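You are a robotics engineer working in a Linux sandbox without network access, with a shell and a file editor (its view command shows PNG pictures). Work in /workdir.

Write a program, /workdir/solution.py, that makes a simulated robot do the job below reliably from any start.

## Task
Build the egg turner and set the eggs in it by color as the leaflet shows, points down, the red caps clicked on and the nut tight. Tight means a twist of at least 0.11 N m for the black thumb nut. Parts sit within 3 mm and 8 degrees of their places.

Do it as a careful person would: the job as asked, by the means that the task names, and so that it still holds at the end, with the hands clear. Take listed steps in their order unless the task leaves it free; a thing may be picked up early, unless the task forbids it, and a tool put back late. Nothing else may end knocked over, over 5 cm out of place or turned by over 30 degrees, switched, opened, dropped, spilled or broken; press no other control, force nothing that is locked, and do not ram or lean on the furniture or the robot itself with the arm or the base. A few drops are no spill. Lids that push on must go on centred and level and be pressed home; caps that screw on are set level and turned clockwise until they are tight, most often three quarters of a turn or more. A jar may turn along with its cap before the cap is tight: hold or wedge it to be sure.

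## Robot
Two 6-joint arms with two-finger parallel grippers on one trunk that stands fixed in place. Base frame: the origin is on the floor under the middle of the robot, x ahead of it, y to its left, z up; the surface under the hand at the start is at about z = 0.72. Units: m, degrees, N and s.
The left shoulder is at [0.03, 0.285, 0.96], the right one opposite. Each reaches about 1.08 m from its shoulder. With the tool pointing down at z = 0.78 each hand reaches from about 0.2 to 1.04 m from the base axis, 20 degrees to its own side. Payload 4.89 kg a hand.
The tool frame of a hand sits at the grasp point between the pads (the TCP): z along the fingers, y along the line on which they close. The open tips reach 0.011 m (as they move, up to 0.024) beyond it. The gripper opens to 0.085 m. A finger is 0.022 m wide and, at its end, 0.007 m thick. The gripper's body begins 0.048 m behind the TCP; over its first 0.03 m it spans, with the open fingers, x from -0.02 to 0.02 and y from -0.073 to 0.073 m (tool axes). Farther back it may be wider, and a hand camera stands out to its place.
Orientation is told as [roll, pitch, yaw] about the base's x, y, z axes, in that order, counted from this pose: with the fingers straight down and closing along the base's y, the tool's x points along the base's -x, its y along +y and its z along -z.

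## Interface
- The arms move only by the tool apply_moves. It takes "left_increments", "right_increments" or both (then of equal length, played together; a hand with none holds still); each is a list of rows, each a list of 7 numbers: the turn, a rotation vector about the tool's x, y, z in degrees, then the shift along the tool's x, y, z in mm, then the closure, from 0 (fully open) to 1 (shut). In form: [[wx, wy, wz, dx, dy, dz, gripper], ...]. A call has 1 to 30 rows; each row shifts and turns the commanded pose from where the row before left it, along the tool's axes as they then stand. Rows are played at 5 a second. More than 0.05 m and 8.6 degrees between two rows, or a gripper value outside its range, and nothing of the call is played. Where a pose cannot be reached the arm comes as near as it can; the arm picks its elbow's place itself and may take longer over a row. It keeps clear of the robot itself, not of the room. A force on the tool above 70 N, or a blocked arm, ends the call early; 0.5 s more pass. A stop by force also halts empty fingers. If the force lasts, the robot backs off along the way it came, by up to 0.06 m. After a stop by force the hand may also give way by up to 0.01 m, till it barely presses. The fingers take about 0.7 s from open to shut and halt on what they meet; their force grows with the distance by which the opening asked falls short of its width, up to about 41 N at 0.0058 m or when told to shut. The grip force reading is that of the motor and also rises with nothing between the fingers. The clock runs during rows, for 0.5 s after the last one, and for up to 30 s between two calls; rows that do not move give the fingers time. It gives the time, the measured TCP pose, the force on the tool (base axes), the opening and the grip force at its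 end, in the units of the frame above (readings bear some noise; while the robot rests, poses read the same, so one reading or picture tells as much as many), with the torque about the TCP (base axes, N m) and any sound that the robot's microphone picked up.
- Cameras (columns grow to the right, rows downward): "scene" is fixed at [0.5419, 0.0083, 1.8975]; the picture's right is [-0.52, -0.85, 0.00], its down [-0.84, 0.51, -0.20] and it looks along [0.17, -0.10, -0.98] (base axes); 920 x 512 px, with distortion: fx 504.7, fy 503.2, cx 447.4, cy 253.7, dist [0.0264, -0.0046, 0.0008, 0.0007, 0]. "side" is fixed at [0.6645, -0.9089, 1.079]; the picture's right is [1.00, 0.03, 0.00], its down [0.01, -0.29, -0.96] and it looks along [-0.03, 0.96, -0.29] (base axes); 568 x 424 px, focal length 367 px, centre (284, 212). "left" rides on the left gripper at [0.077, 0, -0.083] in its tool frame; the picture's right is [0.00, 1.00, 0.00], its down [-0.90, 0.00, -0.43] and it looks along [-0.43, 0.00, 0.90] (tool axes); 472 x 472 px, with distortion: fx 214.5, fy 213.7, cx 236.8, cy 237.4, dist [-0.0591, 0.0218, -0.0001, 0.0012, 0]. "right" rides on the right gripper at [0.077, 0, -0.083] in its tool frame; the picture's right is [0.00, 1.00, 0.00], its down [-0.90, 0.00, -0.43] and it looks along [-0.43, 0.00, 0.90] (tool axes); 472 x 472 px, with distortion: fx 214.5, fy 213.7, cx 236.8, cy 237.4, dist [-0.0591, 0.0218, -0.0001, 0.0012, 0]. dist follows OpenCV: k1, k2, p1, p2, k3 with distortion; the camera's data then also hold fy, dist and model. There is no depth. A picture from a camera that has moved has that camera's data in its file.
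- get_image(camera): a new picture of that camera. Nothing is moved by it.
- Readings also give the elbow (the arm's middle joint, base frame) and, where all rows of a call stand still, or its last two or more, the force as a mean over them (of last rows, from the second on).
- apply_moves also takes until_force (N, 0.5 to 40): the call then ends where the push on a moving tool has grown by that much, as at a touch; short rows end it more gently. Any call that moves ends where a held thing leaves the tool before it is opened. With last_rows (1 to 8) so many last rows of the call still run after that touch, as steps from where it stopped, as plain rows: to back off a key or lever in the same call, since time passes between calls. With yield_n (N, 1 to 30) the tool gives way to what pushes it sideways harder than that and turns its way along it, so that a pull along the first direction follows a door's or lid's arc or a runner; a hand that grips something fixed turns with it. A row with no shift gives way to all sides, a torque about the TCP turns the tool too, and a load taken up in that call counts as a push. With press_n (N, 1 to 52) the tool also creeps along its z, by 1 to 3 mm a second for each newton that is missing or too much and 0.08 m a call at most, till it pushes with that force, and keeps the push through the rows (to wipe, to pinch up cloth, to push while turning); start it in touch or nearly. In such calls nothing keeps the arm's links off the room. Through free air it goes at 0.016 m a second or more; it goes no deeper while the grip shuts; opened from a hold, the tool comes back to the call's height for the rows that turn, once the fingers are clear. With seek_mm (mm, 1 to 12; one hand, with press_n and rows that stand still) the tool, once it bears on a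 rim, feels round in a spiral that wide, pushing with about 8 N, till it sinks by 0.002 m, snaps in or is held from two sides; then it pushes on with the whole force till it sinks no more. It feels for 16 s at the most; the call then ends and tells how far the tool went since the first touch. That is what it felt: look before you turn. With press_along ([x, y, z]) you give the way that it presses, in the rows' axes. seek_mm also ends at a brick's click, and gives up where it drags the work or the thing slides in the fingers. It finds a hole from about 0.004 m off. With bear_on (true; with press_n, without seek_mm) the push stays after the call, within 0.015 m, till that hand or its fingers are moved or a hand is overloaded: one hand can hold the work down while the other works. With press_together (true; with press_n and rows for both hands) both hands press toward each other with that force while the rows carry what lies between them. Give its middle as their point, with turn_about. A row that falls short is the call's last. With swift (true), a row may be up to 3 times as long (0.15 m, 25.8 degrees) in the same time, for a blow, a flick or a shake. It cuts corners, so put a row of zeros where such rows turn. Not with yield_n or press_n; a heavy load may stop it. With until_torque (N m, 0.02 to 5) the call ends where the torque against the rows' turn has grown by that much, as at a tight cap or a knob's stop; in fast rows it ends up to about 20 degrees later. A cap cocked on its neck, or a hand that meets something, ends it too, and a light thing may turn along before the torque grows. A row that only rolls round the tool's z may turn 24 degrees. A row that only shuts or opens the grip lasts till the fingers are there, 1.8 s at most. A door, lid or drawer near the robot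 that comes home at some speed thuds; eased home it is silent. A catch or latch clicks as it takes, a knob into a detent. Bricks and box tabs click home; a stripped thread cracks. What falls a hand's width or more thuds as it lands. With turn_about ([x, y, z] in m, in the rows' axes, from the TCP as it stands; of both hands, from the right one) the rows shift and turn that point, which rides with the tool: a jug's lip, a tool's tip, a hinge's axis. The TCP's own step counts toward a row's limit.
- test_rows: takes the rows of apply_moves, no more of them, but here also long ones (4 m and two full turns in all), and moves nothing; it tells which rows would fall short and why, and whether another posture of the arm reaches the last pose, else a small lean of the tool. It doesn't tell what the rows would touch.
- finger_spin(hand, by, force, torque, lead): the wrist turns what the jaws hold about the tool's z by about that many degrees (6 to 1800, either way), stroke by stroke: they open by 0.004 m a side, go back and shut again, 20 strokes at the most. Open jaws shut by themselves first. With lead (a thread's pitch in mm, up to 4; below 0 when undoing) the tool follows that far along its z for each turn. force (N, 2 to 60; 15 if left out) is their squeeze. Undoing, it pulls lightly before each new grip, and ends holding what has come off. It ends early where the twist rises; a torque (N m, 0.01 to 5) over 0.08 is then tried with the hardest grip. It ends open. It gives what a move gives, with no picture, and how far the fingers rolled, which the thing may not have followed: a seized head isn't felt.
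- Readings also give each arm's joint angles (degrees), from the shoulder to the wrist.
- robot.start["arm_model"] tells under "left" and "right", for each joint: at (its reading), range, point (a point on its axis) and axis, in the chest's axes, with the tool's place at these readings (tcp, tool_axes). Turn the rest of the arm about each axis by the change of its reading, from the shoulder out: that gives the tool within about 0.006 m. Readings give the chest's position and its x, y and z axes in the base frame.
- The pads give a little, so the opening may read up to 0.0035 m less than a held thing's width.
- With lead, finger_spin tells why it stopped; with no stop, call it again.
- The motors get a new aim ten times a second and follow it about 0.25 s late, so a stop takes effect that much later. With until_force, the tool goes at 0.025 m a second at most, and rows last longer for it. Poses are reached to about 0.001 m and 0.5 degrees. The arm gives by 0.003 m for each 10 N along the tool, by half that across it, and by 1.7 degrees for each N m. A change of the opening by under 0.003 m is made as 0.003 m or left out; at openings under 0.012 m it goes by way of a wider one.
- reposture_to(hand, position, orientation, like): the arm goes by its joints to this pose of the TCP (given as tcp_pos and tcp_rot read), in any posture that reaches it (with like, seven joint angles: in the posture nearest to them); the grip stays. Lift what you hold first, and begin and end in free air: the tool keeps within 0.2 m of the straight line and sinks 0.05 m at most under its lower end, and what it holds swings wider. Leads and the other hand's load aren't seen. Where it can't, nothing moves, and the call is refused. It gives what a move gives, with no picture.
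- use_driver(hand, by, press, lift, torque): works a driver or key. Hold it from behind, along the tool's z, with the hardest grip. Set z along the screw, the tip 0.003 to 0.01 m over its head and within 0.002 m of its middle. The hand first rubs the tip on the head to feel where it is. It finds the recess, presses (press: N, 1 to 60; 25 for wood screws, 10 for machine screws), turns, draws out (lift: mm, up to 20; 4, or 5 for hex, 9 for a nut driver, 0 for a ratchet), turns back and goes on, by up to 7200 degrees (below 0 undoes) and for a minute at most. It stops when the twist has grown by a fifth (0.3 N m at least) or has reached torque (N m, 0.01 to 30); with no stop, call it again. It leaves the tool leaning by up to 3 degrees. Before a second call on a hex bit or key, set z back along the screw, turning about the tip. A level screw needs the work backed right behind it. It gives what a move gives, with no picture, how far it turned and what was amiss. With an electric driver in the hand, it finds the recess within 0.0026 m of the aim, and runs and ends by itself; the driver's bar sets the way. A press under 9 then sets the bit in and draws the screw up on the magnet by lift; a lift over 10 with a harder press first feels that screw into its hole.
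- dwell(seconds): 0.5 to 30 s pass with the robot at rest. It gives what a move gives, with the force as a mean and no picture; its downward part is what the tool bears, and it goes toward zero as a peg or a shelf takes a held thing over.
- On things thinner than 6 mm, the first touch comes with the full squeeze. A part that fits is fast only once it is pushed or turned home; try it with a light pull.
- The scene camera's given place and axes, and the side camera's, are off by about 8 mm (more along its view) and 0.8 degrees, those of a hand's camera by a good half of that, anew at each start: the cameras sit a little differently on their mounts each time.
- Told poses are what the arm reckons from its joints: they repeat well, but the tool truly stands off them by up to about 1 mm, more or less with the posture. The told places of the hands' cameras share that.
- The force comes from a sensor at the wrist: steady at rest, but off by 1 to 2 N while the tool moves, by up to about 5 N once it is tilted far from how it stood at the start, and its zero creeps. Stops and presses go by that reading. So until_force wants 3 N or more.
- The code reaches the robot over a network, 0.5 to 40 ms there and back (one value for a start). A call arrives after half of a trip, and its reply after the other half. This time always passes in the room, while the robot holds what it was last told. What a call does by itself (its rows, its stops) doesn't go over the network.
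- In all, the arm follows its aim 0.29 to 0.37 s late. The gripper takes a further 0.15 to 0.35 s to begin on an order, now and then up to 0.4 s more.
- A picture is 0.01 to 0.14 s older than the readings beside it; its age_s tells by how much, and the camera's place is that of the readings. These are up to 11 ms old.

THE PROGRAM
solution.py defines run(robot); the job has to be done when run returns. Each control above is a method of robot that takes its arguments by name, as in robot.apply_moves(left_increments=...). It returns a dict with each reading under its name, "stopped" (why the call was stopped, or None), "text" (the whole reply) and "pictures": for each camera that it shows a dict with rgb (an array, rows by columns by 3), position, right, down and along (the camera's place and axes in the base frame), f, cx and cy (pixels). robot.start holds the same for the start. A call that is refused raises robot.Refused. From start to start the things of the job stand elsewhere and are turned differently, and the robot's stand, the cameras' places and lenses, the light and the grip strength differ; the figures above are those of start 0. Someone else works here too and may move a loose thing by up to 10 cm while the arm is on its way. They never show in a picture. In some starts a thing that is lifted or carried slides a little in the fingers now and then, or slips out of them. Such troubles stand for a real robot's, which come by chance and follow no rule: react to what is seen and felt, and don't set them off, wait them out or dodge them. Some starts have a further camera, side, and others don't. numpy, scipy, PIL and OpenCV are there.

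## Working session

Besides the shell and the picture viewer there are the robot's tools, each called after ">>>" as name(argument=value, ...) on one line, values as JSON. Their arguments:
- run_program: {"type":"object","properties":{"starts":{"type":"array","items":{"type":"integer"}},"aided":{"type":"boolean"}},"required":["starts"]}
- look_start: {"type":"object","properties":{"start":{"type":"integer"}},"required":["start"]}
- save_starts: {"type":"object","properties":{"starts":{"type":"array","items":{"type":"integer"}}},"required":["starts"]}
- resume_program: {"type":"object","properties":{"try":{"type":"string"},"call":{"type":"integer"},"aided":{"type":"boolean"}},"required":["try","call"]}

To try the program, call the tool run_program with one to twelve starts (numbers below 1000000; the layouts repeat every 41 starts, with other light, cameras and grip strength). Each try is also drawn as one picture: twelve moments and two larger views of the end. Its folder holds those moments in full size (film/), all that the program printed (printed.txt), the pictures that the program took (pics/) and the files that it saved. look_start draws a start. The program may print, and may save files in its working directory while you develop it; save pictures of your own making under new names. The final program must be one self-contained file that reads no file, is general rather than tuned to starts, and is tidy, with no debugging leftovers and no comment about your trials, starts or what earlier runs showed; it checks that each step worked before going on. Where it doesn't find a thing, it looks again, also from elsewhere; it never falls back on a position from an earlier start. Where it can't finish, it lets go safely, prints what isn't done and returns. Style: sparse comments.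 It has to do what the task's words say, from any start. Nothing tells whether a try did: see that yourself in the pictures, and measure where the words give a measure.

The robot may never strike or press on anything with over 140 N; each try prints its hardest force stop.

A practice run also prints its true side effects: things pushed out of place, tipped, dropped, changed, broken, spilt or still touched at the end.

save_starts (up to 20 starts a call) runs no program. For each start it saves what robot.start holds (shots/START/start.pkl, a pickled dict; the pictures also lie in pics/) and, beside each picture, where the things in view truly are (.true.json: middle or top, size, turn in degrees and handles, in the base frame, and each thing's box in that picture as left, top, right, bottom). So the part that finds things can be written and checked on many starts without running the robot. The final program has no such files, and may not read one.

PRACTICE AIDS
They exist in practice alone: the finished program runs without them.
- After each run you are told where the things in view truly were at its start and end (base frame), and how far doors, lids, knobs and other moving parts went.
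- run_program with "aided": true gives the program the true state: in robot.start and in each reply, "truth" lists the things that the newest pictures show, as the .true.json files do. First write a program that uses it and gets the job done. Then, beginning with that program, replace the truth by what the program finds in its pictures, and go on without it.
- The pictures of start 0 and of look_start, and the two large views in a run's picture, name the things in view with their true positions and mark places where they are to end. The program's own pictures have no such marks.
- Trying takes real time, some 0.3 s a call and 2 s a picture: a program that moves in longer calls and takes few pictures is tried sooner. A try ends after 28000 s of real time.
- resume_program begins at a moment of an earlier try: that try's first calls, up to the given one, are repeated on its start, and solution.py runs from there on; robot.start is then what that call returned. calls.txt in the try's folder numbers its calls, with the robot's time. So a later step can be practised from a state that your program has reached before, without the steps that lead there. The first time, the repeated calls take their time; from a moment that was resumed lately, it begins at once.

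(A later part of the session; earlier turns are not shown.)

```bash
cd /workdir && cat src/e_scene.py src/d_arm.py
```

```text
# ---------------------------------------------------------------- what is on the table

# Per kind: how many there are, the heights at which it is looked for, and the least score of a true match.
LOOKS = {BOARD: (1, (6, 20), 0.3), CRADLE: (3, (6, 40), 0.26), BAR: (1, (6,), 0.4), MOTOR: (1, (20, 40), 0.35),
         CAP: (3, (10,), 0.42), **{kind: (2, (20, 40), 0.45) for kind in EGGS}, NUT: (1, (10,), 0.45)}
LEAST = {FRAME: 0.3, **{kind: look[2] for kind, look in LOOKS.items()}}
HALF_TURN = flat(0, 0, 0, 180)
UPSIDE_DOWN = pose(R=turn(X * 180))
NEAR = stiffness((1.5, 1.5, 1.5, 3, 3, 3))


def pin_shows(at, views, covers):
    """How clearly a steel pin stands at the +x end of a cradle in that pose."""
    P = apply(at, [(LINK_X, 0, z) for z in np.linspace(50, PIN_TOP - 1, 8)])
    total = count = 0
    for view, cover in zip(views, covers):
        seen, uv = view.shows(P, cover)
        across = np.cross(at[:3, 2], unit(P[0] - view.eye))
        across = unit(across + 0.1 * at[:3, 1] * np.sign(across @ at[:3, 1])) * 6.5
        own, left, right = (sample(view.tints, view.project(P + s * across)) * (1, 1, 0.4) for s in (0, 1, -1))
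        steel = 1 - np.maximum(sample(view.colour("yellow"), uv), sample(view.colour("wood"), uv) * 0.7)
        weight = seen / norm(P - view.eye) ** 2
        total, count = total + weight @ (steel * np.minimum(norm(own - left), norm(own - right))), count + weight.sum()
    return total / count if count else None


def pin_first(at, views, covers):
    """Turns a cradle's pose round if its pin shows at the other end."""
    here, there = (pin_shows(T, views, covers) for T in (at, at @ HALF_TURN))
    return at @ HALF_TURN if (0.15 if there is None else there) > (0.15 if here is None else here) else at


def best_fit(thing, views, prior, doubt, covers):
    """Fits a thing; if that turns out poor, also from starts around its pose."""
    fit = Fit(thing, views, prior, doubt, covers)
    give = 1 / np.sqrt(np.linalg.eigvalsh(prior[:3, :3]))
    if fit.sharp < 0.65 and give[0] > 2:
        loose = np.linalg.eigh(prior[:3, :3])[1].T[give > 2][:2]
        for way in np.vstack([loose, -loose]):
            other = Fit(Thing(thing.kind, shifted(thing.at, way * doubt)), views, prior, doubt, covers)
            fit = other if other.score + other.sharp > fit.score + fit.sharp + 0.06 else fit
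    return fit


def fit_egg(seed, views, doubt, covers):
    """Tries an egg as it was seeded and, unless that fits well upright, lying every way and both ways round."""
    first = Fit(seed, views, LOOSE, doubt + 4, covers)
    if first.score < 0.12 or (first.score > 0.65 and first.thing.lean < 12):
        return first
    starts = [pose(first.at[:3, 3], turn(Z * yaw) @ turn(Y * 80)) for yaw in (0, 60, 120)]
    fits = [first] + [Fit(Thing(seed.kind, at), views, LOOSE, 7, covers) for at in starts]
    at = max(fits, key=lambda f: f.score).at
    fits = [Fit(Thing(seed.kind, T), views, LOOSE, 2.5, covers) for T in (at, at @ UPSIDE_DOWN)]
    return min(fits, key=lambda f: f.cost + 0.1 * (f.thing.lean > 150))


def tumbled(kind, views, things, around, count=10):
    """Seeds for a thing that may lie in any way near a place: poses that fill the room where all views show its
    colour, found by climbing from many random ones."""
    shape, cell, rng = kind.shape, 4.0, np.random.default_rng(0)
    lo = np.r_[around[:2] - shape.radius - 110, TABLE - cell / 2]
    size = np.ceil(np.r_[[2 * shape.radius + 220] * 2, 160] / cell).astype(int)
    P = lo + cell * np.indices(size).reshape(3, -1).T
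    votes = np.zeros(len(P))
    for view in views:
        seen, uv = view.shows(P, view.cover(things))
        fresh = sample(view.cover([t for t in things if t.kind.colour == kind.colour], 2), uv / 2) > 5e3
        value = sample(view.colour(kind.colour), uv) - 0.4
        votes += seen * np.where(value > 0, value * fresh, 2 * value) / len(views)
    votes[P[:, 2] < TABLE] = -1
    likely = np.flatnonzero(votes > 0.15)
    for thing in things:
        votes[likely[thing.distance(P[likely]) < 0]] = -0.3
    likely = likely[votes[likely] > 0.15]
    if len(likely) < 5:
        return []
    field = ndimage.gaussian_filter(votes.reshape(size), 0.6)
    body = rng.uniform(shape.lo, shape.hi, (3000, 3))
    body = body[(shape.distance(body) < 0) & (body[:, 2] < kind.steel)][:60] - shape.centre

    def fill(p, R):
        index = ((p[:, None] + np.einsum("nij,kj->nki", R, body) - lo) / cell + 0.5).astype(int)
        return field[tuple(np.moveaxis(np.clip(index, 0, size - 1), 2, 0))].mean(1)

    R = Rotation.from_quat(rng.normal(size=(20000, 4)) * np.where(rng.random((20000, 1)) < 0.5, 1, (0.2, 0.2, 1, 1)))
    p = P[rng.choice(likely, len(R))] - R.apply(body[rng.integers(len(body), size=len(R))])
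    R = R.as_matrix()
    value = fill(p, R)
    p, R, value = (each[np.argsort(-value)[:400]] for each in (p, R, value))
    for spread in np.geomspace(5, 0.7, 120):
        w = rng.normal(size=p.shape) * spread / (np.maximum(body.var(0).sum() - body.var(0), 25) ** 0.5 * 1.5)
        q, S = p + rng.normal(size=p.shape) * spread * 0.7, R @ Rotation.from_rotvec(w).as_matrix()
        new = fill(q, S)
        better = new > value
        p[better], R[better], value[better] = q[better], S[better], new[better]
    seeds = []
    for k in np.argsort(-value):
        at = pose(p[k] - R[k] @ shape.centre, R[k])
        if value[k] > 0.05 and len(seeds) < count and not any(alike(kind, at, t.at, 8, 25) for t in seeds):
            seeds.append(Thing(kind, at))
    return seeds


def alike(kind, A, B, distance, degrees):
    """Whether two poses of a thing look the same."""
    if norm(apply(A, kind.shape.centre) - apply(B, kind.shape.centre)) > distance:
        return False
    if not kind.period:
        return angle(A[:3, 2], B[:3, 2]) < degrees
    return any(within(A @ T, B, np.inf, degrees) for T in (np.eye(4), HALF_TURN))


class Scene:
    def __init__(self):
        self.things, self.table = [], np.zeros((0, 2), np.float32)
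        self.frame = self.leaflet = None

    def of(self, kind):
        return [t for t in self.things if t.kind is kind and not t.lost]

    def besides(self, *things):
        return [t for t in self.things if not t.lost and t not in things]

    def covers(self, views, *things):
        return [view.cover(self.besides(*things)) for view in views]

    def on_table(self, p, margin=0.0):
        return cv2.pointPolygonTest(self.table, (float(p[0]), float(p[1])), True) >= margin

    def move(self, thing, at):
        """Notes a new pose for a thing, and for all that sits in it."""
        thing.at = at
        if thing.base:
            thing.seat = inv(thing.base.at) @ at
        for rider in self.things:
            if rider.base is thing:
                rider.at = at @ rider.seat

    def find_frame(self, views):
        sweep = Sweep(views, [], (300, -600), (1300, 900), 8.0)
        seeds = [Thing(FRAME, t.at @ flip) for t, _ in sweep.search(FRAME, FRAME.rests, (3, 20, 40), 3, rim=24)
                 for flip in (np.eye(4), HALF_TURN)]
        best = max((Fit(seed, views, FLAT, 16, sweep.covers) for seed in seeds), key=lambda f: f.score, default=None)
        if not best or best.score < (0.3 if self.frame else 0.42):
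            return False
        if not self.frame:
            self.frame = best.thing
            self.things.append(self.frame)
        self.move(self.frame, best.at)
        return True

    def find_table(self, views):
        sweep = Sweep(views, self.besides(), (200, -900), (1400, 1100), 6.0)
        corners = np.vstack([self.table, sweep.table(self.frame.middle), self.frame.middle[:2]]).astype(np.float32)
        self.table = cv2.convexHull(corners)[:, 0]
        if not self.leaflet:
            seeds = sweep.search(LEAFLET, LEAFLET.rests, (6,), 5, sweep.within(self.table), rim=18)
            best = max((Fit(t, views, FLAT, 25, sweep.covers) for t, _ in seeds), key=lambda f: f.score, default=None)
            if best and best.score > 0.3:
                self.leaflet = best.thing
                self.things.append(self.leaflet)

    def match(self, seed, views, covers, prior=FLAT, doubt=6):
        """The best fit near a seed, in the views that show it from nearest."""
        order = sorted(range(len(views)), key=lambda k: norm(views[k].eye - seed.middle)
                       + 1000 * (views[k].shows(seed.points, covers[k])[0].mean() < 0.4))
        views, covers = ([each[k] for k in order[:4]] for each in (views, covers))
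        if seed.kind in EGGS:
            return fit_egg(seed, views, doubt, covers)
        fit = best_fit(seed, views, prior, doubt, covers) if prior is FLAT else Fit(seed, views, prior, doubt, covers)
        if seed.kind is CRADLE:
            fit.thing.at = pin_first(fit.at, views, covers)
        if seed.kind is NUT and fit.thing.lean > 120:
            fit.thing.at = fit.at @ pose(2 * NUT.shape.centre) @ UPSIDE_DOWN
        return fit

    def missing(self):
        return [kind for kind, (count, _, _) in LOOKS.items() if len(self.of(kind)) < count]

    def gather(self, views, around=None, hints=()):
        """Looks for whatever is missing, all over the table or around one place. Hints are things as they may lie."""
        lo, hi = self.table.min(0) - 20, self.table.max(0) + 20
        if around is not None:
            lo, hi = around[:2] - 260, around[:2] + 260
        sweep = Sweep(views, self.besides(), lo, hi)
        for kind in self.missing():
            least, fits = LEAST[kind], []
            for found in self.candidates(kind, sweep, around, hints):
                fits = sorted(fits + found, key=lambda pair: -pair[0].score * pair[1])
                self.accept(fits, least if around is None else max(least, 0.6))
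                if kind not in self.missing():
                    break
            self.accept(fits, least)

    def candidates(self, kind, sweep, around, hints):
        """Batches of fits, each with how well its seed matched, from the likeliest ways of lying to the oddest."""
        views, covers = sweep.views, self.covers(sweep.views)
        yield [(self.match(t, views, covers, NEAR, 3), 1.0) for t in hints if t.kind is kind]
        for rests in filter(None, (kind.rests[:1], [] if kind in EGGS else kind.rests[1:])):
            count = LOOKS[kind][0] - len(self.of(kind)) + 4
            seeds = [(self.supported(t), value) for t, value in
                     sweep.search(kind, rests, LOOKS[kind][1], count, sweep.within(self.table)) if value > 0.25]
            yield [(self.match(t, views, covers), value) for t, value in seeds if not self.taken(t)]
            covers = self.covers(views)
        if around is not None and kind is not BOARD:
            seeds = tumbled(kind, views, self.besides(), around, 4 if kind in EGGS else 12)
            yield [(self.match(t, views, covers, LOOSE, 8), 1.0) for t in seeds]

    def accept(self, fits, least):
        for fit, _ in fits:
            thing = fit.thing
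            if thing.kind in self.missing() and fit.score >= least and fit.seen > 0.5 and not self.taken(thing):
                self.add(thing)

    def supported(self, seed):
        """Lifts a seed onto the board or the frame's plate, or an egg into the cup under it."""
        for board in self.of(BOARD) if seed.kind in EGGS else ():
            for cup in apply(board.at, [(*xy, EGG_IN_CUP) for xy in CUPS]):
                if norm((cup - seed.middle)[:2]) < 20:
                    return Thing(seed.kind, pose(cup))
        for base in [self.frame] + self.of(BOARD):
            if base.distance(np.array([[*seed.middle[:2], TABLE + 4]]))[0] < 0:
                return Thing(seed.kind, raised(seed.at, base.shape.solids[0].hi[2]))
        return seed

    def taken(self, thing):
        """Whether a thing can't be there: off the table, in it, in mid-air, or where a known thing is."""
        points, kind = thing.points, thing.kind
        low = points[:, 2].min() - TABLE
        near = [t for t in self.besides() if norm(t.middle - thing.middle) < t.shape.radius + thing.shape.radius]
        if not self.on_table(thing.middle) or low < -5 or min([low] + [t.distance(points).min() for t in near]) > 9:
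            return True
        for other in near:
            if other.kind in (CRADLE, MOTOR) and kind in (CAP, NUT) and low > BAR_SEAT:
                continue
            inside = other.distance(thing.middle[None])[0] < min(13, 0.3 * (kind.shape.hi - kind.shape.lo).min())
            if (inside and kind is not CRADLE) or (other.distance(points) < -1).mean() > 0.08 \
                    or (other.kind is kind and alike(kind, other.at, thing.at, 12, 20)):
                return True
        return False

    def add(self, thing):
        lost = [t for t in self.things if t.lost and t.kind is thing.kind]
        if lost:
            at, thing = thing.at, min(lost, key=lambda t: norm(t.middle - thing.middle))
            thing.lost, thing.base = False, None
            self.move(thing, at)
        else:
            self.things.append(thing)
        for board in self.of(BOARD) if thing.kind in EGGS else ():
            if norm(apply(board.at, [(*xy, EGG_IN_CUP) for xy in CUPS]) - thing.middle).min() < 8:
                thing.base, thing.seat = board, inv(board.at) @ thing.at

    def refit(self, thing, views, prior, doubt):
        """Trims the pose of a thing to close views. False if it doesn't show there, None if they can't tell."""
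        covers = self.covers(views, thing)
        fit = best_fit(thing, views, prior, doubt, covers)
        if fit.seen < 0.1:
            return None
        if fit.sharp < (0.45 if fit.score > 0.6 * LEAST[thing.kind] else 0.6):
            return False
        self.move(thing, pin_first(fit.at, views, covers) if thing.kind is CRADLE else fit.at)
        return True


# ---------------------------------------------------------------- arms

DOWN = np.diag([-1.0, 1.0, -1.0])
UPPER_ARM, FOREARM, WRIST_OFFSET, WRIST_LINK, HAND = 425.0, 392.0, 134.0, 100.0, 242.0


def hand_pose(p, yaw=0.0, pitch=0.0):
    """Pitch leans the hand about its closing axis; above zero the camera's side goes down."""
    return pose(p, turn(Z * yaw) @ turn(Y * -pitch) @ DOWN)


def backed(T, by):
    """A tool pose moved up as steeply as the plane between its jaws allows."""
    return shifted(T, unit(Z - T[2, 1] * T[:3, 1]) * by)


class Arm:
    """Joints stick a little short of their aim, so moves are counted from between the pose asked and the one reached."""

    def __init__(self, robot, side):
        self.robot, self.side = robot, side
        self.sign = 1 if side == "left" else -1
        base = robot.start["arm_model"][side]["point"][0]
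        self.shoulder = 1000 * (np.array(base) + robot.start["chest position"])
        self.camera, self.bias, self.miss, self.closure = Camera(), np.zeros(6), np.zeros(6), 0.0
        self.held, self.hold, self.gripped, self.heard = None, None, 0.0, ""
        self.read(robot.start)

    def read(self, reply):
        R = Rotation.from_euler("xyz", reply[self.side + "_tcp_rot"], degrees=True).as_matrix() @ DOWN
        self.reply, self.reading = reply, pose(1000 * np.array(reply[self.side + "_tcp_pos"]), R)
        self.opening = 1000 * reply[self.side + "_opening"]
        self.heard += str(reply.get("heard") or "")
        if self.held:
            self.held.at = self.now @ self.hold

    @property
    def now(self):
        return moved(self.reading, self.bias)

    def look(self):
        """Takes a picture; its camera's place also trims the readings of the tool's pose."""
        view = View(self.robot.get_image(camera=self.side)["pictures"][self.side], self.camera, self.opening)
        self.bias = difference(view.tool, self.reading)
        if self.held:
            self.held.at = self.now @ self.hold
        return view

    def solve(self, T):
        """Inverse kinematics: the reach left over, the wrist's roll, the arm's azimuth and its joints' places."""
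        z = T[:3, 2]
        wrist = T[:3, 3] - HAND * z - self.shoulder
        azimuth = np.arctan2(wrist[1], wrist[0]) + self.sign * np.arcsin(WRIST_OFFSET / max(norm(wrist[:2]), 150))
        out, across = np.array([[np.cos(azimuth), np.sin(azimuth), 0], [-np.sin(azimuth), np.cos(azimuth), 0]])
        link = unit(np.cross(z, across))
        end = wrist - WRIST_LINK * link
        span = np.hypot(end @ out, end[2])
        roll = -np.degrees(np.arctan2(link @ T[:3, 1], -link @ T[:3, 0]))
        slack = min(UPPER_ARM + FOREARM - span, span - 220, 300 * (0.85 - abs(z @ across)))
        lift = np.arctan2(end[2], end @ out) + np.arccos(
            np.clip((span ** 2 + UPPER_ARM ** 2 - FOREARM ** 2) / (2 * span * UPPER_ARM), -1, 1))
        elbow = UPPER_ARM * (np.cos(lift) * out + np.sin(lift) * Z)
        joints = self.shoulder + np.array([wrist, end, end + self.sign * WRIST_OFFSET * across, elbow])
        return slack, roll, np.degrees(azimuth), joints

    def reaches(self, T, slack=2.0):
        left, roll = self.solve(T)[:2]
        return left >= slack and abs(roll) <= 171

    def within_reach(self, T, slack=3.0):
        for _ in range(4):
            left = self.solve(T)[0]
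            if left >= slack - 0.3 or norm(T[:2, 3] - self.shoulder[:2]) < 600:
                break
            T = shifted(T, unit((self.shoulder - T[:3, 3]) * (1, 1, 0)) * (slack - left))
        return T

    def coordinates(self, T):
        """Place, lean and yaw of a pose, the yaw counted the way the wrist can turn."""
        lean = swing(-Z, T[:3, 2])
        yaw = yaw_of(turn(-lean) @ T[:3, :3] @ DOWN)
        _, roll, azimuth, _ = self.solve(T)
        return np.r_[T[:3, 3], lean[:2], azimuth + roll + wrap(yaw - azimuth - roll)]

    def between(self, A, B, step=45.0, spin=8.0):
        a, b = self.coordinates(A), self.coordinates(B)
        count = int(np.ceil(max(norm((b - a)[:3]) / step, (norm((b - a)[3:5]) + abs((b - a)[5])) / spin, 1e-6)))
        along = [a + (b - a) * k / count for k in range(1, count)]
        return [self.within_reach(pose(c[:3], turn([c[3], c[4], 0]) @ turn(Z * c[5]) @ DOWN), 0.5)
                for c in along] + [B]

    def rows(self, poses):
        out, last = [], moved(self.now, 0.7 * self.miss)
        for T in poses:
            step = inv(last) @ T
            w = turn_of(step[:3, :3])
            parts = int(np.ceil(max(norm(step[:3, 3]) / 49.5, norm(w) / 8.5, 1e-6)))
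            for k in range(parts):
                shift = turn(w * k / parts).T @ step[:3, 3] / parts
                out.append([*np.round(np.r_[w / parts, shift], 5).tolist(), self.closure])
            last = T
        return out

    def still(self, count):
        return [[0, 0, 0, 0, 0, 0, self.closure]] * count

    def note(self, reply, asked=None):
        self.read(reply)
        reached = asked is not None and not reply["stopped"] and within(asked, self.now, 3, 1.2)
        self.miss = difference(asked, self.now) if reached else np.zeros(6)

    def play(self, poses, partner=None, **options):
        """Moves through the poses; partner is the other arm with its poses. Gives why it stopped, if it did."""
        paths = dict([(self, poses)] + ([partner] if partner else []))
        plans = {arm: arm.rows(path) for arm, path in paths.items()}
        count = max(map(len, plans.values())) + 1
        for start in range(0, count, 30):
            batch = {arm.side + "_increments": (rows + arm.still(count))[start:min(count, start + 30)]
                     for arm, rows in plans.items()}
            reply = self.robot.apply_moves(**batch, **options)
            for arm, path in paths.items():
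                arm.note(reply, path[-1])
            if reply["stopped"]:
                break
        return reply["stopped"]

    def go(self, T, step=45.0, **options):
        return self.play(self.between(self.now, T, step), **options)

    def rise(self, height):
        """Goes up; open jaws keep to their plane so as not to brush what lies between them."""
        return self.play([self.within_reach((raised if self.held else backed)(self.now, h), 1.0)
                          for h in np.linspace(0, height, int(height / 30) + 2)[1:]])

    def shape_jaws(self, opening):
        self.closure = float(np.clip(1 - opening / OPEN, 0, 1))

    def jaws(self, opening):
        self.shape_jaws(opening)
        asked = moved(self.now, self.miss)
        self.note(self.robot.apply_moves(**{self.side + "_increments": self.still(1)}), asked)

    def press(self, force, rows, **options):
        down = (self.now[:3, :3].T @ -Z).tolist()
        self.note(self.robot.apply_moves(**{self.side + "_increments": self.still(rows)}, press_n=force,
                                         press_along=down, **options))

    def spin(self, degrees, torque, pitch):
        """Turns what is between the jaws clockwise and leaves them open. Gives why it stopped, if it did."""
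        self.note(self.robot.finger_spin(hand=self.side, by=degrees, force=15, torque=torque, lead=pitch))
        self.shape_jaws(self.opening)
        return self.reply["stopped"] or ""
```

```bash
cd /workdir && cat src/c_vision.py; cat dev/wrap.py dev/mk.sh dev/ed.py
```

```text
# ---------------------------------------------------------------- pictures

MOUNT = pose((77, 0, -83), Rotation.from_euler("xyz", [-25.5, 0, 90], degrees=True).as_matrix())

# Against the table's wood: log red/green, log blue/green, their spread, and the range of log brightness.
TINTS = {"wood": (0.02, -0.02, 0.14, -1.6, 0.8), "grey": (-0.33, 0.48, 0.15, -3.0, 2.0),
         "blue": (-0.68, 0.62, 0.14, -0.3, 2.0), "navy": (-0.9, 1.2, 0.2, -2.2, -0.3),
         "red": (0.9, 0.25, 0.22, -2.4, 0.0), "board": (0.25, 0.27, 0.15, -2.6, -1.1),
         "yellow": (-0.03, -0.75, 0.22, -1.2, 1.2)}


class Camera:
    """What is known of one hand's camera: how it truly sits on its mount and how it shows the wood."""

    def __init__(self):
        self.fix, self.wood = np.eye(4), np.array([0.4, -0.54])


class View:
    def __init__(self, picture, camera, opening):
        self.image = np.asarray(picture["rgb"]).astype(np.float32)
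        self.size = np.array(self.image.shape[1::-1])
        axes = np.array([picture["right"], picture["down"], picture["along"]], float).T
        self.told = pose(1000 * np.array(picture["position"]), Rotation.from_matrix(axes).as_matrix())
        self.f = np.array([picture["f"], picture.get("fy", picture["f"])], float)
        self.c = np.array([picture["cx"], picture["cy"]], float) - 0.5
        self.dist = np.array(picture.get("dist", np.zeros(5)), float)
        self.camera, self.opening = camera, opening
        self.tool = self.told @ inv(MOUNT)
        self.tints, self.maps, self.depths = self.against_wood(), {}, {}

    @property
    def at(self):
        return self.told @ self.camera.fix

    @property
    def eye(self):
        return self.at[:3, 3]

    def against_wood(self):
        logs = np.log(cv2.GaussianBlur(self.image, (0, 0), 0.7) + 4)
        tints = np.dstack([logs[..., 0] - logs[..., 1], logs[..., 2] - logs[..., 1], logs[..., 1]])
        some = tints[::3, ::3].reshape(-1, 3)
        wood = np.r_[self.camera.wood, np.percentile(some[:, 2], 90) - 0.9]
        for reach in (0.3, 0.2, 0.12):
            near = (norm(some[:, :2] - wood[:2]) < reach) & (some[:, 2] > 3.2)
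            if near.mean() > 0.02:
                wood = np.median(some[near], 0)
        self.camera.wood = (self.camera.wood + wood[:2]) / 2
        return tints - wood.astype(np.float32)

    def colour(self, name):
        """For each pixel, how likely it shows that colour."""
        if not self.maps:
            a, b, light = np.moveaxis(self.tints, 2, 0)
            costs = np.array([((a - ta) ** 2 + (b - tb) ** 2) / spread ** 2
                              + ((light - np.clip(light, low, high)) / 0.2) ** 2
                              for ta, tb, spread, low, high in TINTS.values()])
            odds = np.exp((costs.min(0) - costs) / 3)
            self.maps = dict(zip(TINTS, odds / odds.sum(0)))
            self.maps["white"] = self.maps["grey"] * np.clip((light + 0.8) / 0.7, 0, 1)
            self.maps["black"] = self.maps["grey"] * np.clip((0.4 - light) / 0.6, 0, 1)
            self.maps["table"] = self.maps["wood"] * (light > -0.8)
            warmth = cv2.GaussianBlur(a + 0.35 * b + 0.05 * light, (0, 0), 1.0)
            self.maps["brown"] = self.maps["wood"] * np.clip(warmth / 0.11, 0, 1)
        return self.maps[name]

    def pixels(self, P):
        """Pixels of points given in the camera's frame."""
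        x, y = (P[:, :2] / np.maximum(P[:, 2:], 1e-3)).T
        k1, k2, p1, p2, k3 = self.dist
        r = np.minimum(x * x + y * y, 4.0)
        gain = 1 + r * (k1 + r * (k2 + r * k3))
        bent = np.stack([x * gain + 2 * p1 * x * y + p2 * (r + 2 * x * x),
                         y * gain + 2 * p2 * x * y + p1 * (r + 2 * y * y)], 1)
        return bent * self.f + self.c

    def project(self, P):
        return self.pixels(apply(inv(self.at), np.atleast_2d(P)))

    def rays(self, uv):
        K = np.array([[self.f[0], 0, self.c[0]], [0, self.f[1], self.c[1]], [0, 0, 1]])
        q = cv2.undistortPoints(np.asarray(uv, float).reshape(-1, 1, 2), K, self.dist)[:, 0]
        return unit(np.c_[q, np.ones(len(q))]) @ self.at[:3, :3].T

    def inside(self, uv, margin=4):
        return ((uv > margin) & (uv < self.size - 1 - margin)).all(-1)

    def cover(self, things, grow=1):
        """A half-size picture of the distance to the nearest of the gripper and the things."""
        width, height = self.size // 2
        depth = np.full((height, width), 1e4, np.float32)
        for shape, at in [(gripper_shape(round(self.opening)), self.tool)] + [(t.shape, t.at) for t in things]:
            key = (id(shape), np.round(inv(self.at) @ at, 4).tobytes())
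            if key not in self.depths:
                self.depths = dict(list(self.depths.items())[-40:])
                self.depths[key] = self.depth_of(shape, at, width, height)
            depth = np.minimum(depth, self.depths[key])
        return cv2.erode(depth, np.ones((2 * grow + 1,) * 2, np.uint8))

    def depth_of(self, shape, at, width, height):
        depth = np.full((height, width), 1e4, np.float32)
        for solid, back in zip(shape.solids, shape.backs):
            P = apply(inv(self.at) @ at @ solid.at, solid.corners())
            if P[:, 2].max() < 1:
                continue
            uv = self.pixels(P) / 2
            lo = np.clip(uv.min(0) - 4, 0, (width, height)).astype(int) if P[:, 2].min() > 1 else (0, 0)
            hi = np.clip(uv.max(0) + 5, 0, (width, height)).astype(int) if P[:, 2].min() > 1 else (width, height)
            window = depth[lo[1]:hi[1], lo[0]:hi[0]]
            if window.size:
                local = back @ inv(at)
                D = self.rays(2 * np.dstack(np.meshgrid(range(lo[0], hi[0]), range(lo[1], hi[1]))))
                t = solid.hit(apply(local, self.eye), D @ local[:3, :3].T)[0]
                np.minimum(window, t.reshape(window.shape), out=window, casting="unsafe")
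        return depth

    def shows(self, P, cover):
        """Which points of the room are in the picture and not hidden, and their pixels."""
        local = apply(inv(self.at), P)
        uv = self.pixels(local)
        free = sample(cover, uv / 2, cv2.INTER_NEAREST) > norm(local) - 2.5
        return free & self.inside(uv) & (local[:, 2] > 20), uv


def sample(image, uv, how=cv2.INTER_LINEAR):
    uv = np.asarray(uv, np.float32)
    grid = uv.reshape(-1, 2)
    grid = np.vstack([grid, np.zeros((256 - len(grid) % 256, 2), np.float32)]).reshape(-1, 256, 2)
    out = cv2.remap(image, grid, None, how, borderMode=cv2.BORDER_REPLICATE)
    return out.reshape(-1, *image.shape[2:])[:uv.size // 2].reshape(*uv.shape[:-1], *image.shape[2:])


class Edges:
    """A thing's edges in one view, each paired with the picture's edge nearest across it."""

    def __init__(self, view, thing, cover, reach):
        self.view, back = view, inv(view.at)
        reach = round(2 * reach) / 2
        P, M, outer = thing.shape.edges(apply(inv(thing.at), view.eye))
        self.count = outer.sum()
        keep = (outer | (reach < 3)) & view.shows(apply(thing.at, P), cover)[0]
        self.points, self.outer = P[keep], outer[keep]
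        self.tinted = self.outer & (self.points[:, 2] < thing.kind.steel)
        P, M = apply(back @ thing.at, self.points), M[keep] @ (back @ thing.at)[:3, :3].T
        uv = view.pixels(P)
        along = unit(view.pixels(P + 0.2 * unit(np.cross(M, P))) - uv)
        n = np.stack([-along[:, 1], along[:, 0]], 1)
        n *= np.sign(((view.pixels(P + 0.2 * M) - uv) * n).sum(1))[:, None]
        t = np.arange(-reach - 2, reach + 2.01, 0.5)
        grid = uv[:, None] + t[:, None] * n[:, None]
        profile = sum(sample(view.image, grid + s * along[:, None]) for s in (-0.8, 0, 0.8)) / 3
        slope = 2 * norm(ndimage.gaussian_filter1d(profile, 1.2, axis=1, order=1, mode="nearest"))
        slope *= 120 / (profile.mean((1, 2))[:, None] + 40)
        own = sample(view.colour(thing.kind.colour), grid)
        step = own[:, :-8] - own[:, 8:]
        peak = (slope[:, 4:-4] >= slope[:, 3:-5]) & (slope[:, 4:-4] > slope[:, 5:-3])
        score = np.sqrt(slope[:, 4:-4]) * peak * np.exp(-0.5 * (t[4:-4] / reach) ** 2)
        score *= np.where(self.tinted[:, None], np.clip(step, 0.1, 1), 1)
        rows, k = np.arange(len(P)), score.argmax(1)
        a, b, c = (slope[rows, k + j] for j in (3, 4, 5))
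        self.offset = t[k + 4] + 0.25 * np.clip((a - c) / np.minimum(a - 2 * b + c, -1e-6), -1, 1)
        self.found, self.normal = uv + self.offset[:, None] * n, n
        self.strength, self.step = b * (score[rows, k] > 0), step[rows, k]
        self.weight = np.clip(self.strength / 8 - 0.2, 0, 1) * np.where(self.tinted, np.clip(2 * self.step, 0.3, 1), 0.5)
        self.weight *= np.minimum(1, thing.shape.step * view.f[0] / norm(P) / 1.5)
        self.scale = np.full(len(P), max(0.35, reach / 4))

    def terms(self, at):
        """Misses in pixels, and their rates for shifts and turns of the thing (room axes) and of the camera."""
        view = self.view
        W = apply(at, self.points)
        P = apply(inv(view.at), W)
        uv = view.pixels(P)
        g = np.stack([((view.pixels(P + 0.01 * e) - uv) * self.normal).sum(1) * 100 for e in (X, Y, Z)], 1)
        G = g @ view.at[:3, :3].T
        return (((uv - self.found) * self.normal).sum(1), np.hstack([G, np.radians(np.cross(W - at[:3, 3], G))]),
                -np.hstack([g, np.radians(np.cross(P, g))]))


def robust_step(J, miss, weight, prior, gone, scale):
    step = np.zeros(len(gone))
    for _ in range(6):
        w = weight / (1 + ((miss + J @ step) / scale) ** 2)
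        H = (J.T * w) @ J + prior
        step = -np.linalg.solve(H, (J.T * w) @ miss + prior @ gone)
    return step, H


def stiffness(give, axes=np.eye(3)):
    both = np.kron(np.eye(2), axes)
    return both @ np.diag(1 / np.asarray(give, float) ** 2) @ both.T


FLAT = stiffness((30, 30, 0.3, 0.02, 0.02, 30))
LOOSE = stiffness((30, 30, 30, 40, 40, 40))


def reach_in(view, thing, doubt):
    return float(np.clip(doubt * view.f[0] / norm(thing.middle - view.eye), 1.5, 14))


def doubts(doubt):
    return [*np.geomspace(doubt, 1.0, int(np.log(doubt) / 0.45) + 2), 0.8]


class Fit:
    """Moves a copy of the thing, about doubt off, till its edges lie on those in the pictures. Blur makes outlines
    swell or shrink a little, which is fitted along."""

    def __init__(self, thing, views, prior, doubt, covers):
        self.thing, gone = Thing(thing.kind, thing.at), np.zeros(7)
        prior = linalg.block_diag(prior, 1 / 0.2 ** 2)
        for off in doubts(doubt):
            self.edges = [Edges(v, self.thing, c, reach_in(v, thing, off)) for v, c in zip(views, covers)]
            miss, J, _ = joined(e.terms(self.at) for e in self.edges)
            weight, scale, outer = joined((e.weight, e.scale, e.outer) for e in self.edges)
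            miss, J = miss + gone[6] * outer, np.c_[J, outer]
            step, H = robust_step(J, miss, weight, prior, gone, scale)
            self.thing.at, gone = moved(self.at, step[:6]), gone + step
        miss += J @ step
        tinted, contrast, strength = joined((e.tinted, e.step, e.strength) for e in self.edges)
        good = np.exp(-0.5 * (miss / 0.7) ** 2) * np.clip(strength / 3 - 0.5, 0, 1)
        self.seen = sum(e.outer.sum() / max(e.count, 1) for e in self.edges)
        self.sharp = good[tinted].sum() / (tinted.sum() + 3)
        self.score = (good * np.clip(contrast / 0.35, 0, 1))[tinted].sum() / (tinted.sum() + 3)
        self.cost = weight @ np.log1p((miss / 0.35) ** 2) / max(weight.sum(), 1e-6)

    @property
    def at(self):
        return self.thing.at


def calibrate(camera, views, frame, others=()):
    """Finds how the camera sits, from the frame and the open pads in views at several rolls. Gives the frame's fit."""
    frame, gone = Thing(frame.kind, frame.at), np.zeros(12)
    prior = np.diag(1 / np.array([30, 30, 0.3, 0.01, 0.01, 30, 6, 6, 6, 0.6, 0.6, 0.6]) ** 2)
    gone[2:5] = frame.at[2, 3] - TABLE, *swing(Z, frame.at[:3, 2])[:2]
    gone[6:] = *camera.fix[:3, 3], *turn_of(camera.fix[:3, :3])
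    for off in (14, 12, 9, 6, 4, 2.5, 1.5, 1, 1):
        terms = []
        for view in views:
            cover = view.cover(others, 2 + 2 * (off > 6))
            edges = Edges(view, frame, cover, reach_in(view, frame, off))
            terms.append((*edges.terms(frame.at), edges.weight, edges.scale))
            if off < 3:
                pads = Edges(view, Thing(PADS, view.tool), np.full_like(cover, 1e4), 1.5 * off)
                miss, J, K = pads.terms(view.tool)
                terms.append((miss, 0 * J, K, 0.4 * pads.weight * pads.outer * (pads.points[:, 2] > -8), pads.scale))
        miss, J, K, weight, scale = joined(terms)
        step = robust_step(np.hstack([J, K]), miss, weight, prior, gone, scale)[0]
        frame.at, camera.fix, gone = moved(frame.at, step[:6]), camera.fix @ twist(step[6:]), gone + step
    return Fit(frame, views, FLAT, 1.5, [view.cover(others) for view in views])


class Sweep:
    """The views laid onto level planes over a patch of the table, in which to look for a kind of thing."""

    def __init__(self, views, things, lo, hi, cell=3.0):
        self.views, self.lo, self.cell = views, np.asarray(lo, float), cell
        self.xy = np.dstack(np.meshgrid(*(np.arange(a, b, cell) for a, b in zip(lo, hi)), indexing="ij"))
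        self.covers, self.planes = [v.cover(things, 2) for v in views], {}

    def layer(self, colour, z):
        """The mean and the least of that colour over the views, less a half; zero where nothing is seen."""
        shape = self.xy.shape[:2]
        if z not in self.planes:
            P = np.c_[self.xy.reshape(-1, 2), np.full(np.prod(shape), TABLE + z)]
            self.planes[z] = [(seen.reshape(shape) * (300 / norm(P - v.eye).reshape(shape)).astype(np.float32) ** 2,
                               uv.reshape(*shape, 2).astype(np.float32))
                              for v, cover in zip(self.views, self.covers) for seen, uv in [v.shows(P, cover)]]
        weights = np.array([w for w, _ in self.planes[z]])
        values = np.array([cv2.remap(v.colour(colour), uv, None, cv2.INTER_LINEAR) - 0.5
                           for v, (_, uv) in zip(self.views, self.planes[z])])
        total = weights.sum(0)
        least = np.where(weights > 0, values, 0.5).min(0) * (total > 0)
        return ((weights * values).sum(0) / (total + 1e-6)).astype(np.float32), least.astype(np.float32)

    def table(self, near):
        """Corners of the wood that is seen in one piece around that point."""
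        wood = ndimage.binary_opening(self.layer("table", 0)[0] > 0.1, iterations=int(12 / self.cell) + 1)
        labels, count = ndimage.label(wood)
        around = np.bincount(labels[norm(self.xy - near[:2]) < 300], minlength=count + 1)
        around[0] = 0
        points = self.xy[np.isin(labels, np.flatnonzero(around * self.cell ** 2 > 3000))]
        return cv2.convexHull(points.astype(np.float32))[:, 0] if len(points) else np.zeros((0, 2), np.float32)

    def within(self, corners):
        mask = np.zeros(self.xy.shape[:2], np.uint8)
        cv2.fillConvexPoly(mask, np.round((corners - self.lo)[:, ::-1] / self.cell).astype(np.int32), 1)
        return mask > 0

    def stencil(self, kind, at, z, rim):
        n = int((kind.shape.radius + norm(apply(at, kind.shape.centre)[:2]) + rim) / self.cell) + 2
        xy = np.dstack(np.meshgrid(*[np.arange(-n, n + 1) * self.cell] * 2, indexing="ij")).reshape(-1, 2)
        P = apply(inv(at), np.c_[xy, np.full(len(xy), z)])
        d = kind.shape.distance(P).reshape(2 * n + 1, -1)
        inner = (d < 0.1) & (P[:, 2] < kind.steel).reshape(d.shape)
        gap = cv2.distanceTransform((d >= 0.1).astype(np.uint8), cv2.DIST_L2, 3) * self.cell
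        return inner.astype(np.float32), ((gap > 0) & (gap <= rim)).astype(np.float32)

    def search(self, kind, rests, heights, count, where=None, rim=9.0):
        """The likeliest poses, best first, each with its match from -1 to 1."""
        layers = [self.layer(kind.colour, z) for z in heights]
        best, poses, which = np.full(self.xy.shape[:2], -2, np.float32), [], np.zeros(self.xy.shape[:2], int)
        for rest in rests:
            stencils = [self.stencil(kind, rest, z, rim) for z in heights]
            inner, outer = (sum(s[k].sum() for s in stencils) for k in (0, 1))
            period = kind.period if abs(rest[2, 2]) > 0.9 else 360
            span = (-40, 41) if kind is LEAFLET else (0, period or 1)
            for yaw in np.arange(*span, np.clip(600 / kind.shape.radius, 4, 30)):
                score = 0
                for (mean, least), (a, b) in zip(layers, stencils):
                    if a.any():
                        spin = cv2.getRotationMatrix2D((len(a) // 2,) * 2, float(yaw), 1)
                        a, b = (cv2.warpAffine(k, spin, k.shape) for k in (a / inner, b / outer))
                        score = score + cv2.filter2D(mean, -1, a, borderType=cv2.BORDER_CONSTANT) \
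                            - cv2.filter2D(least, -1, b, borderType=cv2.BORDER_CONSTANT)
                which[score > best], best = len(poses), np.maximum(best, score)
                poses.append(flat(0, 0, TABLE, yaw) @ rest)
        if where is not None:
            best[~where] = -2
        apart = 2 * int(min(kind.shape.radius, 30) * 0.8 / self.cell) + 1
        peaks = np.argwhere((best == ndimage.maximum_filter(best, apart)) & (best > 0.1))
        peaks = sorted(map(tuple, peaks), key=lambda p: -best[p])[:count]
        return [(Thing(kind, shifted(poses[which[p]], (*self.xy[p], 0))), float(best[p])) for p in peaks]


# ---------------------------------------------------------------- dev only
import pickle as _pickle, time as _time, traceback as _tb, os as _os
np.set_printoptions(precision=2, suppress=True, linewidth=220)
_LOG, _SNAPS, _TRACE, _JOB = [], {}, [], []
_KINDS = {k.name: k for k in [FRAME, LEAFLET, *LOOKS]}


def _say(*a):
    t = _JOB[0].active.reply['time_s'] if _JOB else 0
    _TRACE.append(f'[{len(_LOG)} {t}] ' + ' '.join(str(x) for x in a))
    if _os.environ.get('ECHO'): print(_TRACE[-1])


def _pack(r):
    r = dict(r)
    if r.get('pictures'):
        r['pictures'] = {c: {**p, 'rgb': cv2.imencode('.png', np.ascontiguousarray(p['rgb']))[1]} for c, p in r['pictures'].items() if c in ('left', 'right')}
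    return r


class _Robot:
    def __init__(self, robot):
        self.robot, self.start, self.Refused = robot, robot.start, robot.Refused

    def __getattr__(self, name):
        def call(**kw):
            try:
                r = getattr(self.robot, name)(**kw)
            except self.Refused as e:
                _LOG.append((name, kw, {'refused': str(e)})); _say('REFUSED', name, e); raise
            _LOG.append((name, kw, r if REPLAY else _pack(r)))
            opts = {k: v for k, v in kw.items() if 'increments' not in k and k != 'press_along'}
            extra = {k: v for k, v in r.items() if not k.startswith(('left', 'right', 'chest')) and k not in ('text', 'pictures', 'truth', 'time_s') and v}
            if name != 'get_image' and (extra or opts):
                s = 'right' if 'right_increments' in kw or kw.get('hand') == 'right' else 'left'
                lines = [l for l in r['text'].split('\n') if not l.startswith(('left', 'right', 'chest', 'time_s'))]
                _say('  ', name, opts, 'z %.1f' % (1000 * r[s + '_tcp_pos'][2]), 'F', r[s + '_ft_force'], 'open', r[s + '_opening'], ' | '.join(l[:70] if 'as was asked' in l else l for l in lines))
            return r
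        return call


def _snap(job):
    idx = lambda t: None if t is None else next(i for i, x in enumerate(job.scene.things) if x is t)
    return _pickle.dumps(dict(things=[(t.kind.name, t.at, idx(t.base), t.seat, t.lost) for t in job.scene.things], table=job.scene.table,
        cams=[(a.camera.fix, a.camera.wood, a.bias, a.closure, idx(a.held), a.hold, getattr(a, 'gripped', 0)) for a in job.arms],
        active=job.arms.index(job.active), steps=[idx(s.thing) for s in job.steps], fast=[s.fast for s in job.steps]))


def _restore(job, blob):
    d = _pickle.loads(blob); sc = job.scene
    sc.things = [Thing(_KINDS[n], at) for n, at, *_ in d['things']]; get = lambda i: None if i is None else sc.things[i]
    for t, (_, _, b, seat, lost) in zip(sc.things, d['things']): t.base, t.seat, t.lost = get(b), seat, lost
    sc.table, sc.frame, sc.leaflet = d['table'], sc.of(FRAME)[0], (sc.of(LEAFLET) or [None])[0]
    for a, c in zip(job.arms, d['cams']): a.camera.fix, a.camera.wood, a.bias, a.closure, h, a.hold, a.gripped = c; a.held = get(h)
    job.active, job.steps = job.arms[d['active']], leaflet_steps(sc.frame)
    for k, (s, i) in enumerate(zip(job.steps, d['steps'])):
        s.thing = get(i); s.fast = d['fast'][k] if 'fast' in d else s.fast or i is not None
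        if 'fast' not in d and s.thing and not s.kind.period: sc.move(s.thing, s.pose(0))


def _rel(job, t):
    T = inv(job.scene.frame.at) @ t.at
    return f'{t.kind.name} {T[:3, 3]} lean {swing(Z, T[:3, 2])[:2]}' + (f' yaw {yaw_of(T):.1f}' if t.kind.period else '')


def _hook(cls, name, before=None, after=None):
    f = getattr(cls, name)
    def g(self, *a, **k):
        x = before(self, *a, **k) if before else None
        r = f(self, *a, **k)
        if after: after(self, r, x, *a, **k)
        return r
    setattr(cls, name, g)


def _attempt(job, step):
    _SNAPS[len(_LOG)] = _snap(job); _say('=== ATTEMPT', step.name)


_best_fit = best_fit
def best_fit(thing, views, prior, doubt, covers):
    f = _best_fit(thing, views, prior, doubt, covers)
    if len(views) == 1 or prior is not FLAT or thing.kind is FRAME or _os.environ.get('ALLFITS'):
        _say(f'   fit {thing.kind.name} score {f.score:.2f} sharp {f.sharp:.2f} seen {f.seen:.2f} moved', f.thing.middle - thing.middle, turn_of(f.at[:3, :3] @ thing.at[:3, :3].T))
    return f


_hook(Job, '__init__', after=lambda j, r, x, *a: _JOB.insert(0, j))
_hook(Job, 'attempt', _attempt)
_hook(Job, 'pick', lambda j, p: _say(f' pick {p.arm.side} cost {p.cost:.1f} at', p.grasp[:3, 3], f'lean {angle(p.grasp[:3, 2], -Z):.0f} roll {p.arm.solve(p.grasp)[1]:.0f} thing lean {p.thing.lean:.0f}'),
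      lambda j, r, x, p: _say(f' gripped {p.arm.gripped:.1f} force', p.arm.reply[p.arm.side + '_finger_force']))
_hook(Job, 'lower', after=lambda j, r, x, arm, *a, **k: _say(f' lowered to {r:.1f}', _rel(j, arm.held)))
_hook(Job, 'line_up', after=lambda j, r, x, arm, *a: _say(' lined up', r, _rel(j, arm.held)))
_hook(Job, 'insert', after=lambda j, r, x, arm, *a: _say(' inserted', r, _rel(j, arm.held)))
_hook(Job, 'slid', lambda j, arm, v: arm.held.at, lambda j, r, x, arm, v: r and _say(' SLID', arm.now[:3, :3].T @ (arm.held.middle - apply(x, arm.held.shape.centre)), arm.now[:3, :3].T @ difference(arm.held.at, x)[3:]))
_hook(Job, 'review', lambda j: (_SNAPS.__setitem__(len(_LOG), _snap(j)), _say('=== REVIEW')), lambda j, r, x: [_say('  ', s.name, s.done, s.thing and _rel(j, s.thing)) for s in j.steps])
_hook(Job, 'rearrange', lambda j, t, g: (_SNAPS.setdefault(len(_LOG), _snap(j)), _say('== REARRANGE', t.kind.name, t.middle, f'lean {t.lean:.0f}')))
_hook(Job, 'set_down', lambda j, *a: _say('== SET DOWN'))
_hook(Job, 'put', lambda j, arm, *a: arm.held, lambda j, r, t, *a: _say(' put', _rel(j, t)))
_hook(Job, 'search', lambda j, p, *a: j.scene.missing() and _say(' search', p, [k.name for k in j.scene.missing()]))
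_hook(Scene, 'add', lambda s, t: _say('  add', t.kind.name, t.middle, f'lean {t.lean:.0f} yaw {yaw_of(t.at):.0f}'))
_hook(Mishap, '__init__', lambda m, *a: _say('!!! MISHAP', *a))
_run = run
RESUME = REPLAY = None


def run(robot):
    t0, r = _time.process_time(), _Robot(robot)
    if RESUME:
        old = _pickle.load(open(f'/workdir/runs/{RESUME[0]}/log.pkl', 'rb'))
        r.start = {**old['start'], **{k: v for k, v in robot.start.items() if k != 'pictures'}}
        Job.survey = lambda j: _restore(j, old['snaps'][RESUME[1]])
    try:
        _run(r)
    except Exception:
        _say(_tb.format_exc()); print(_tb.format_exc()[-200:])
    _say('END cpu %.0f' % (_time.process_time() - t0))
    if not REPLAY:
        _pickle.dump(dict(start=r.start if RESUME else _pack(r.start), calls=_LOG, snaps=_SNAPS, resume=RESUME), open('log.pkl', 'wb'))
        open('trace.txt', 'w').write('\n'.join(_TRACE) + '\n')
#!/bin/bash
# mk.sh [extra files...]  -> solution.py with dev wrapper
cd /workdir; cat src/*.py dev/wrap.py "$@" > solution.py; python3 -c "import ast;ast.parse(open('solution.py').read())"
def sub(p,*pairs):
    p='/workdir/'+p; s=open(p).read()
    for a,b in pairs:
        assert s.count(a)==1,(p,a,s.count(a))
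        s=s.replace(a,b)
    open(p,'w').write(s)
```

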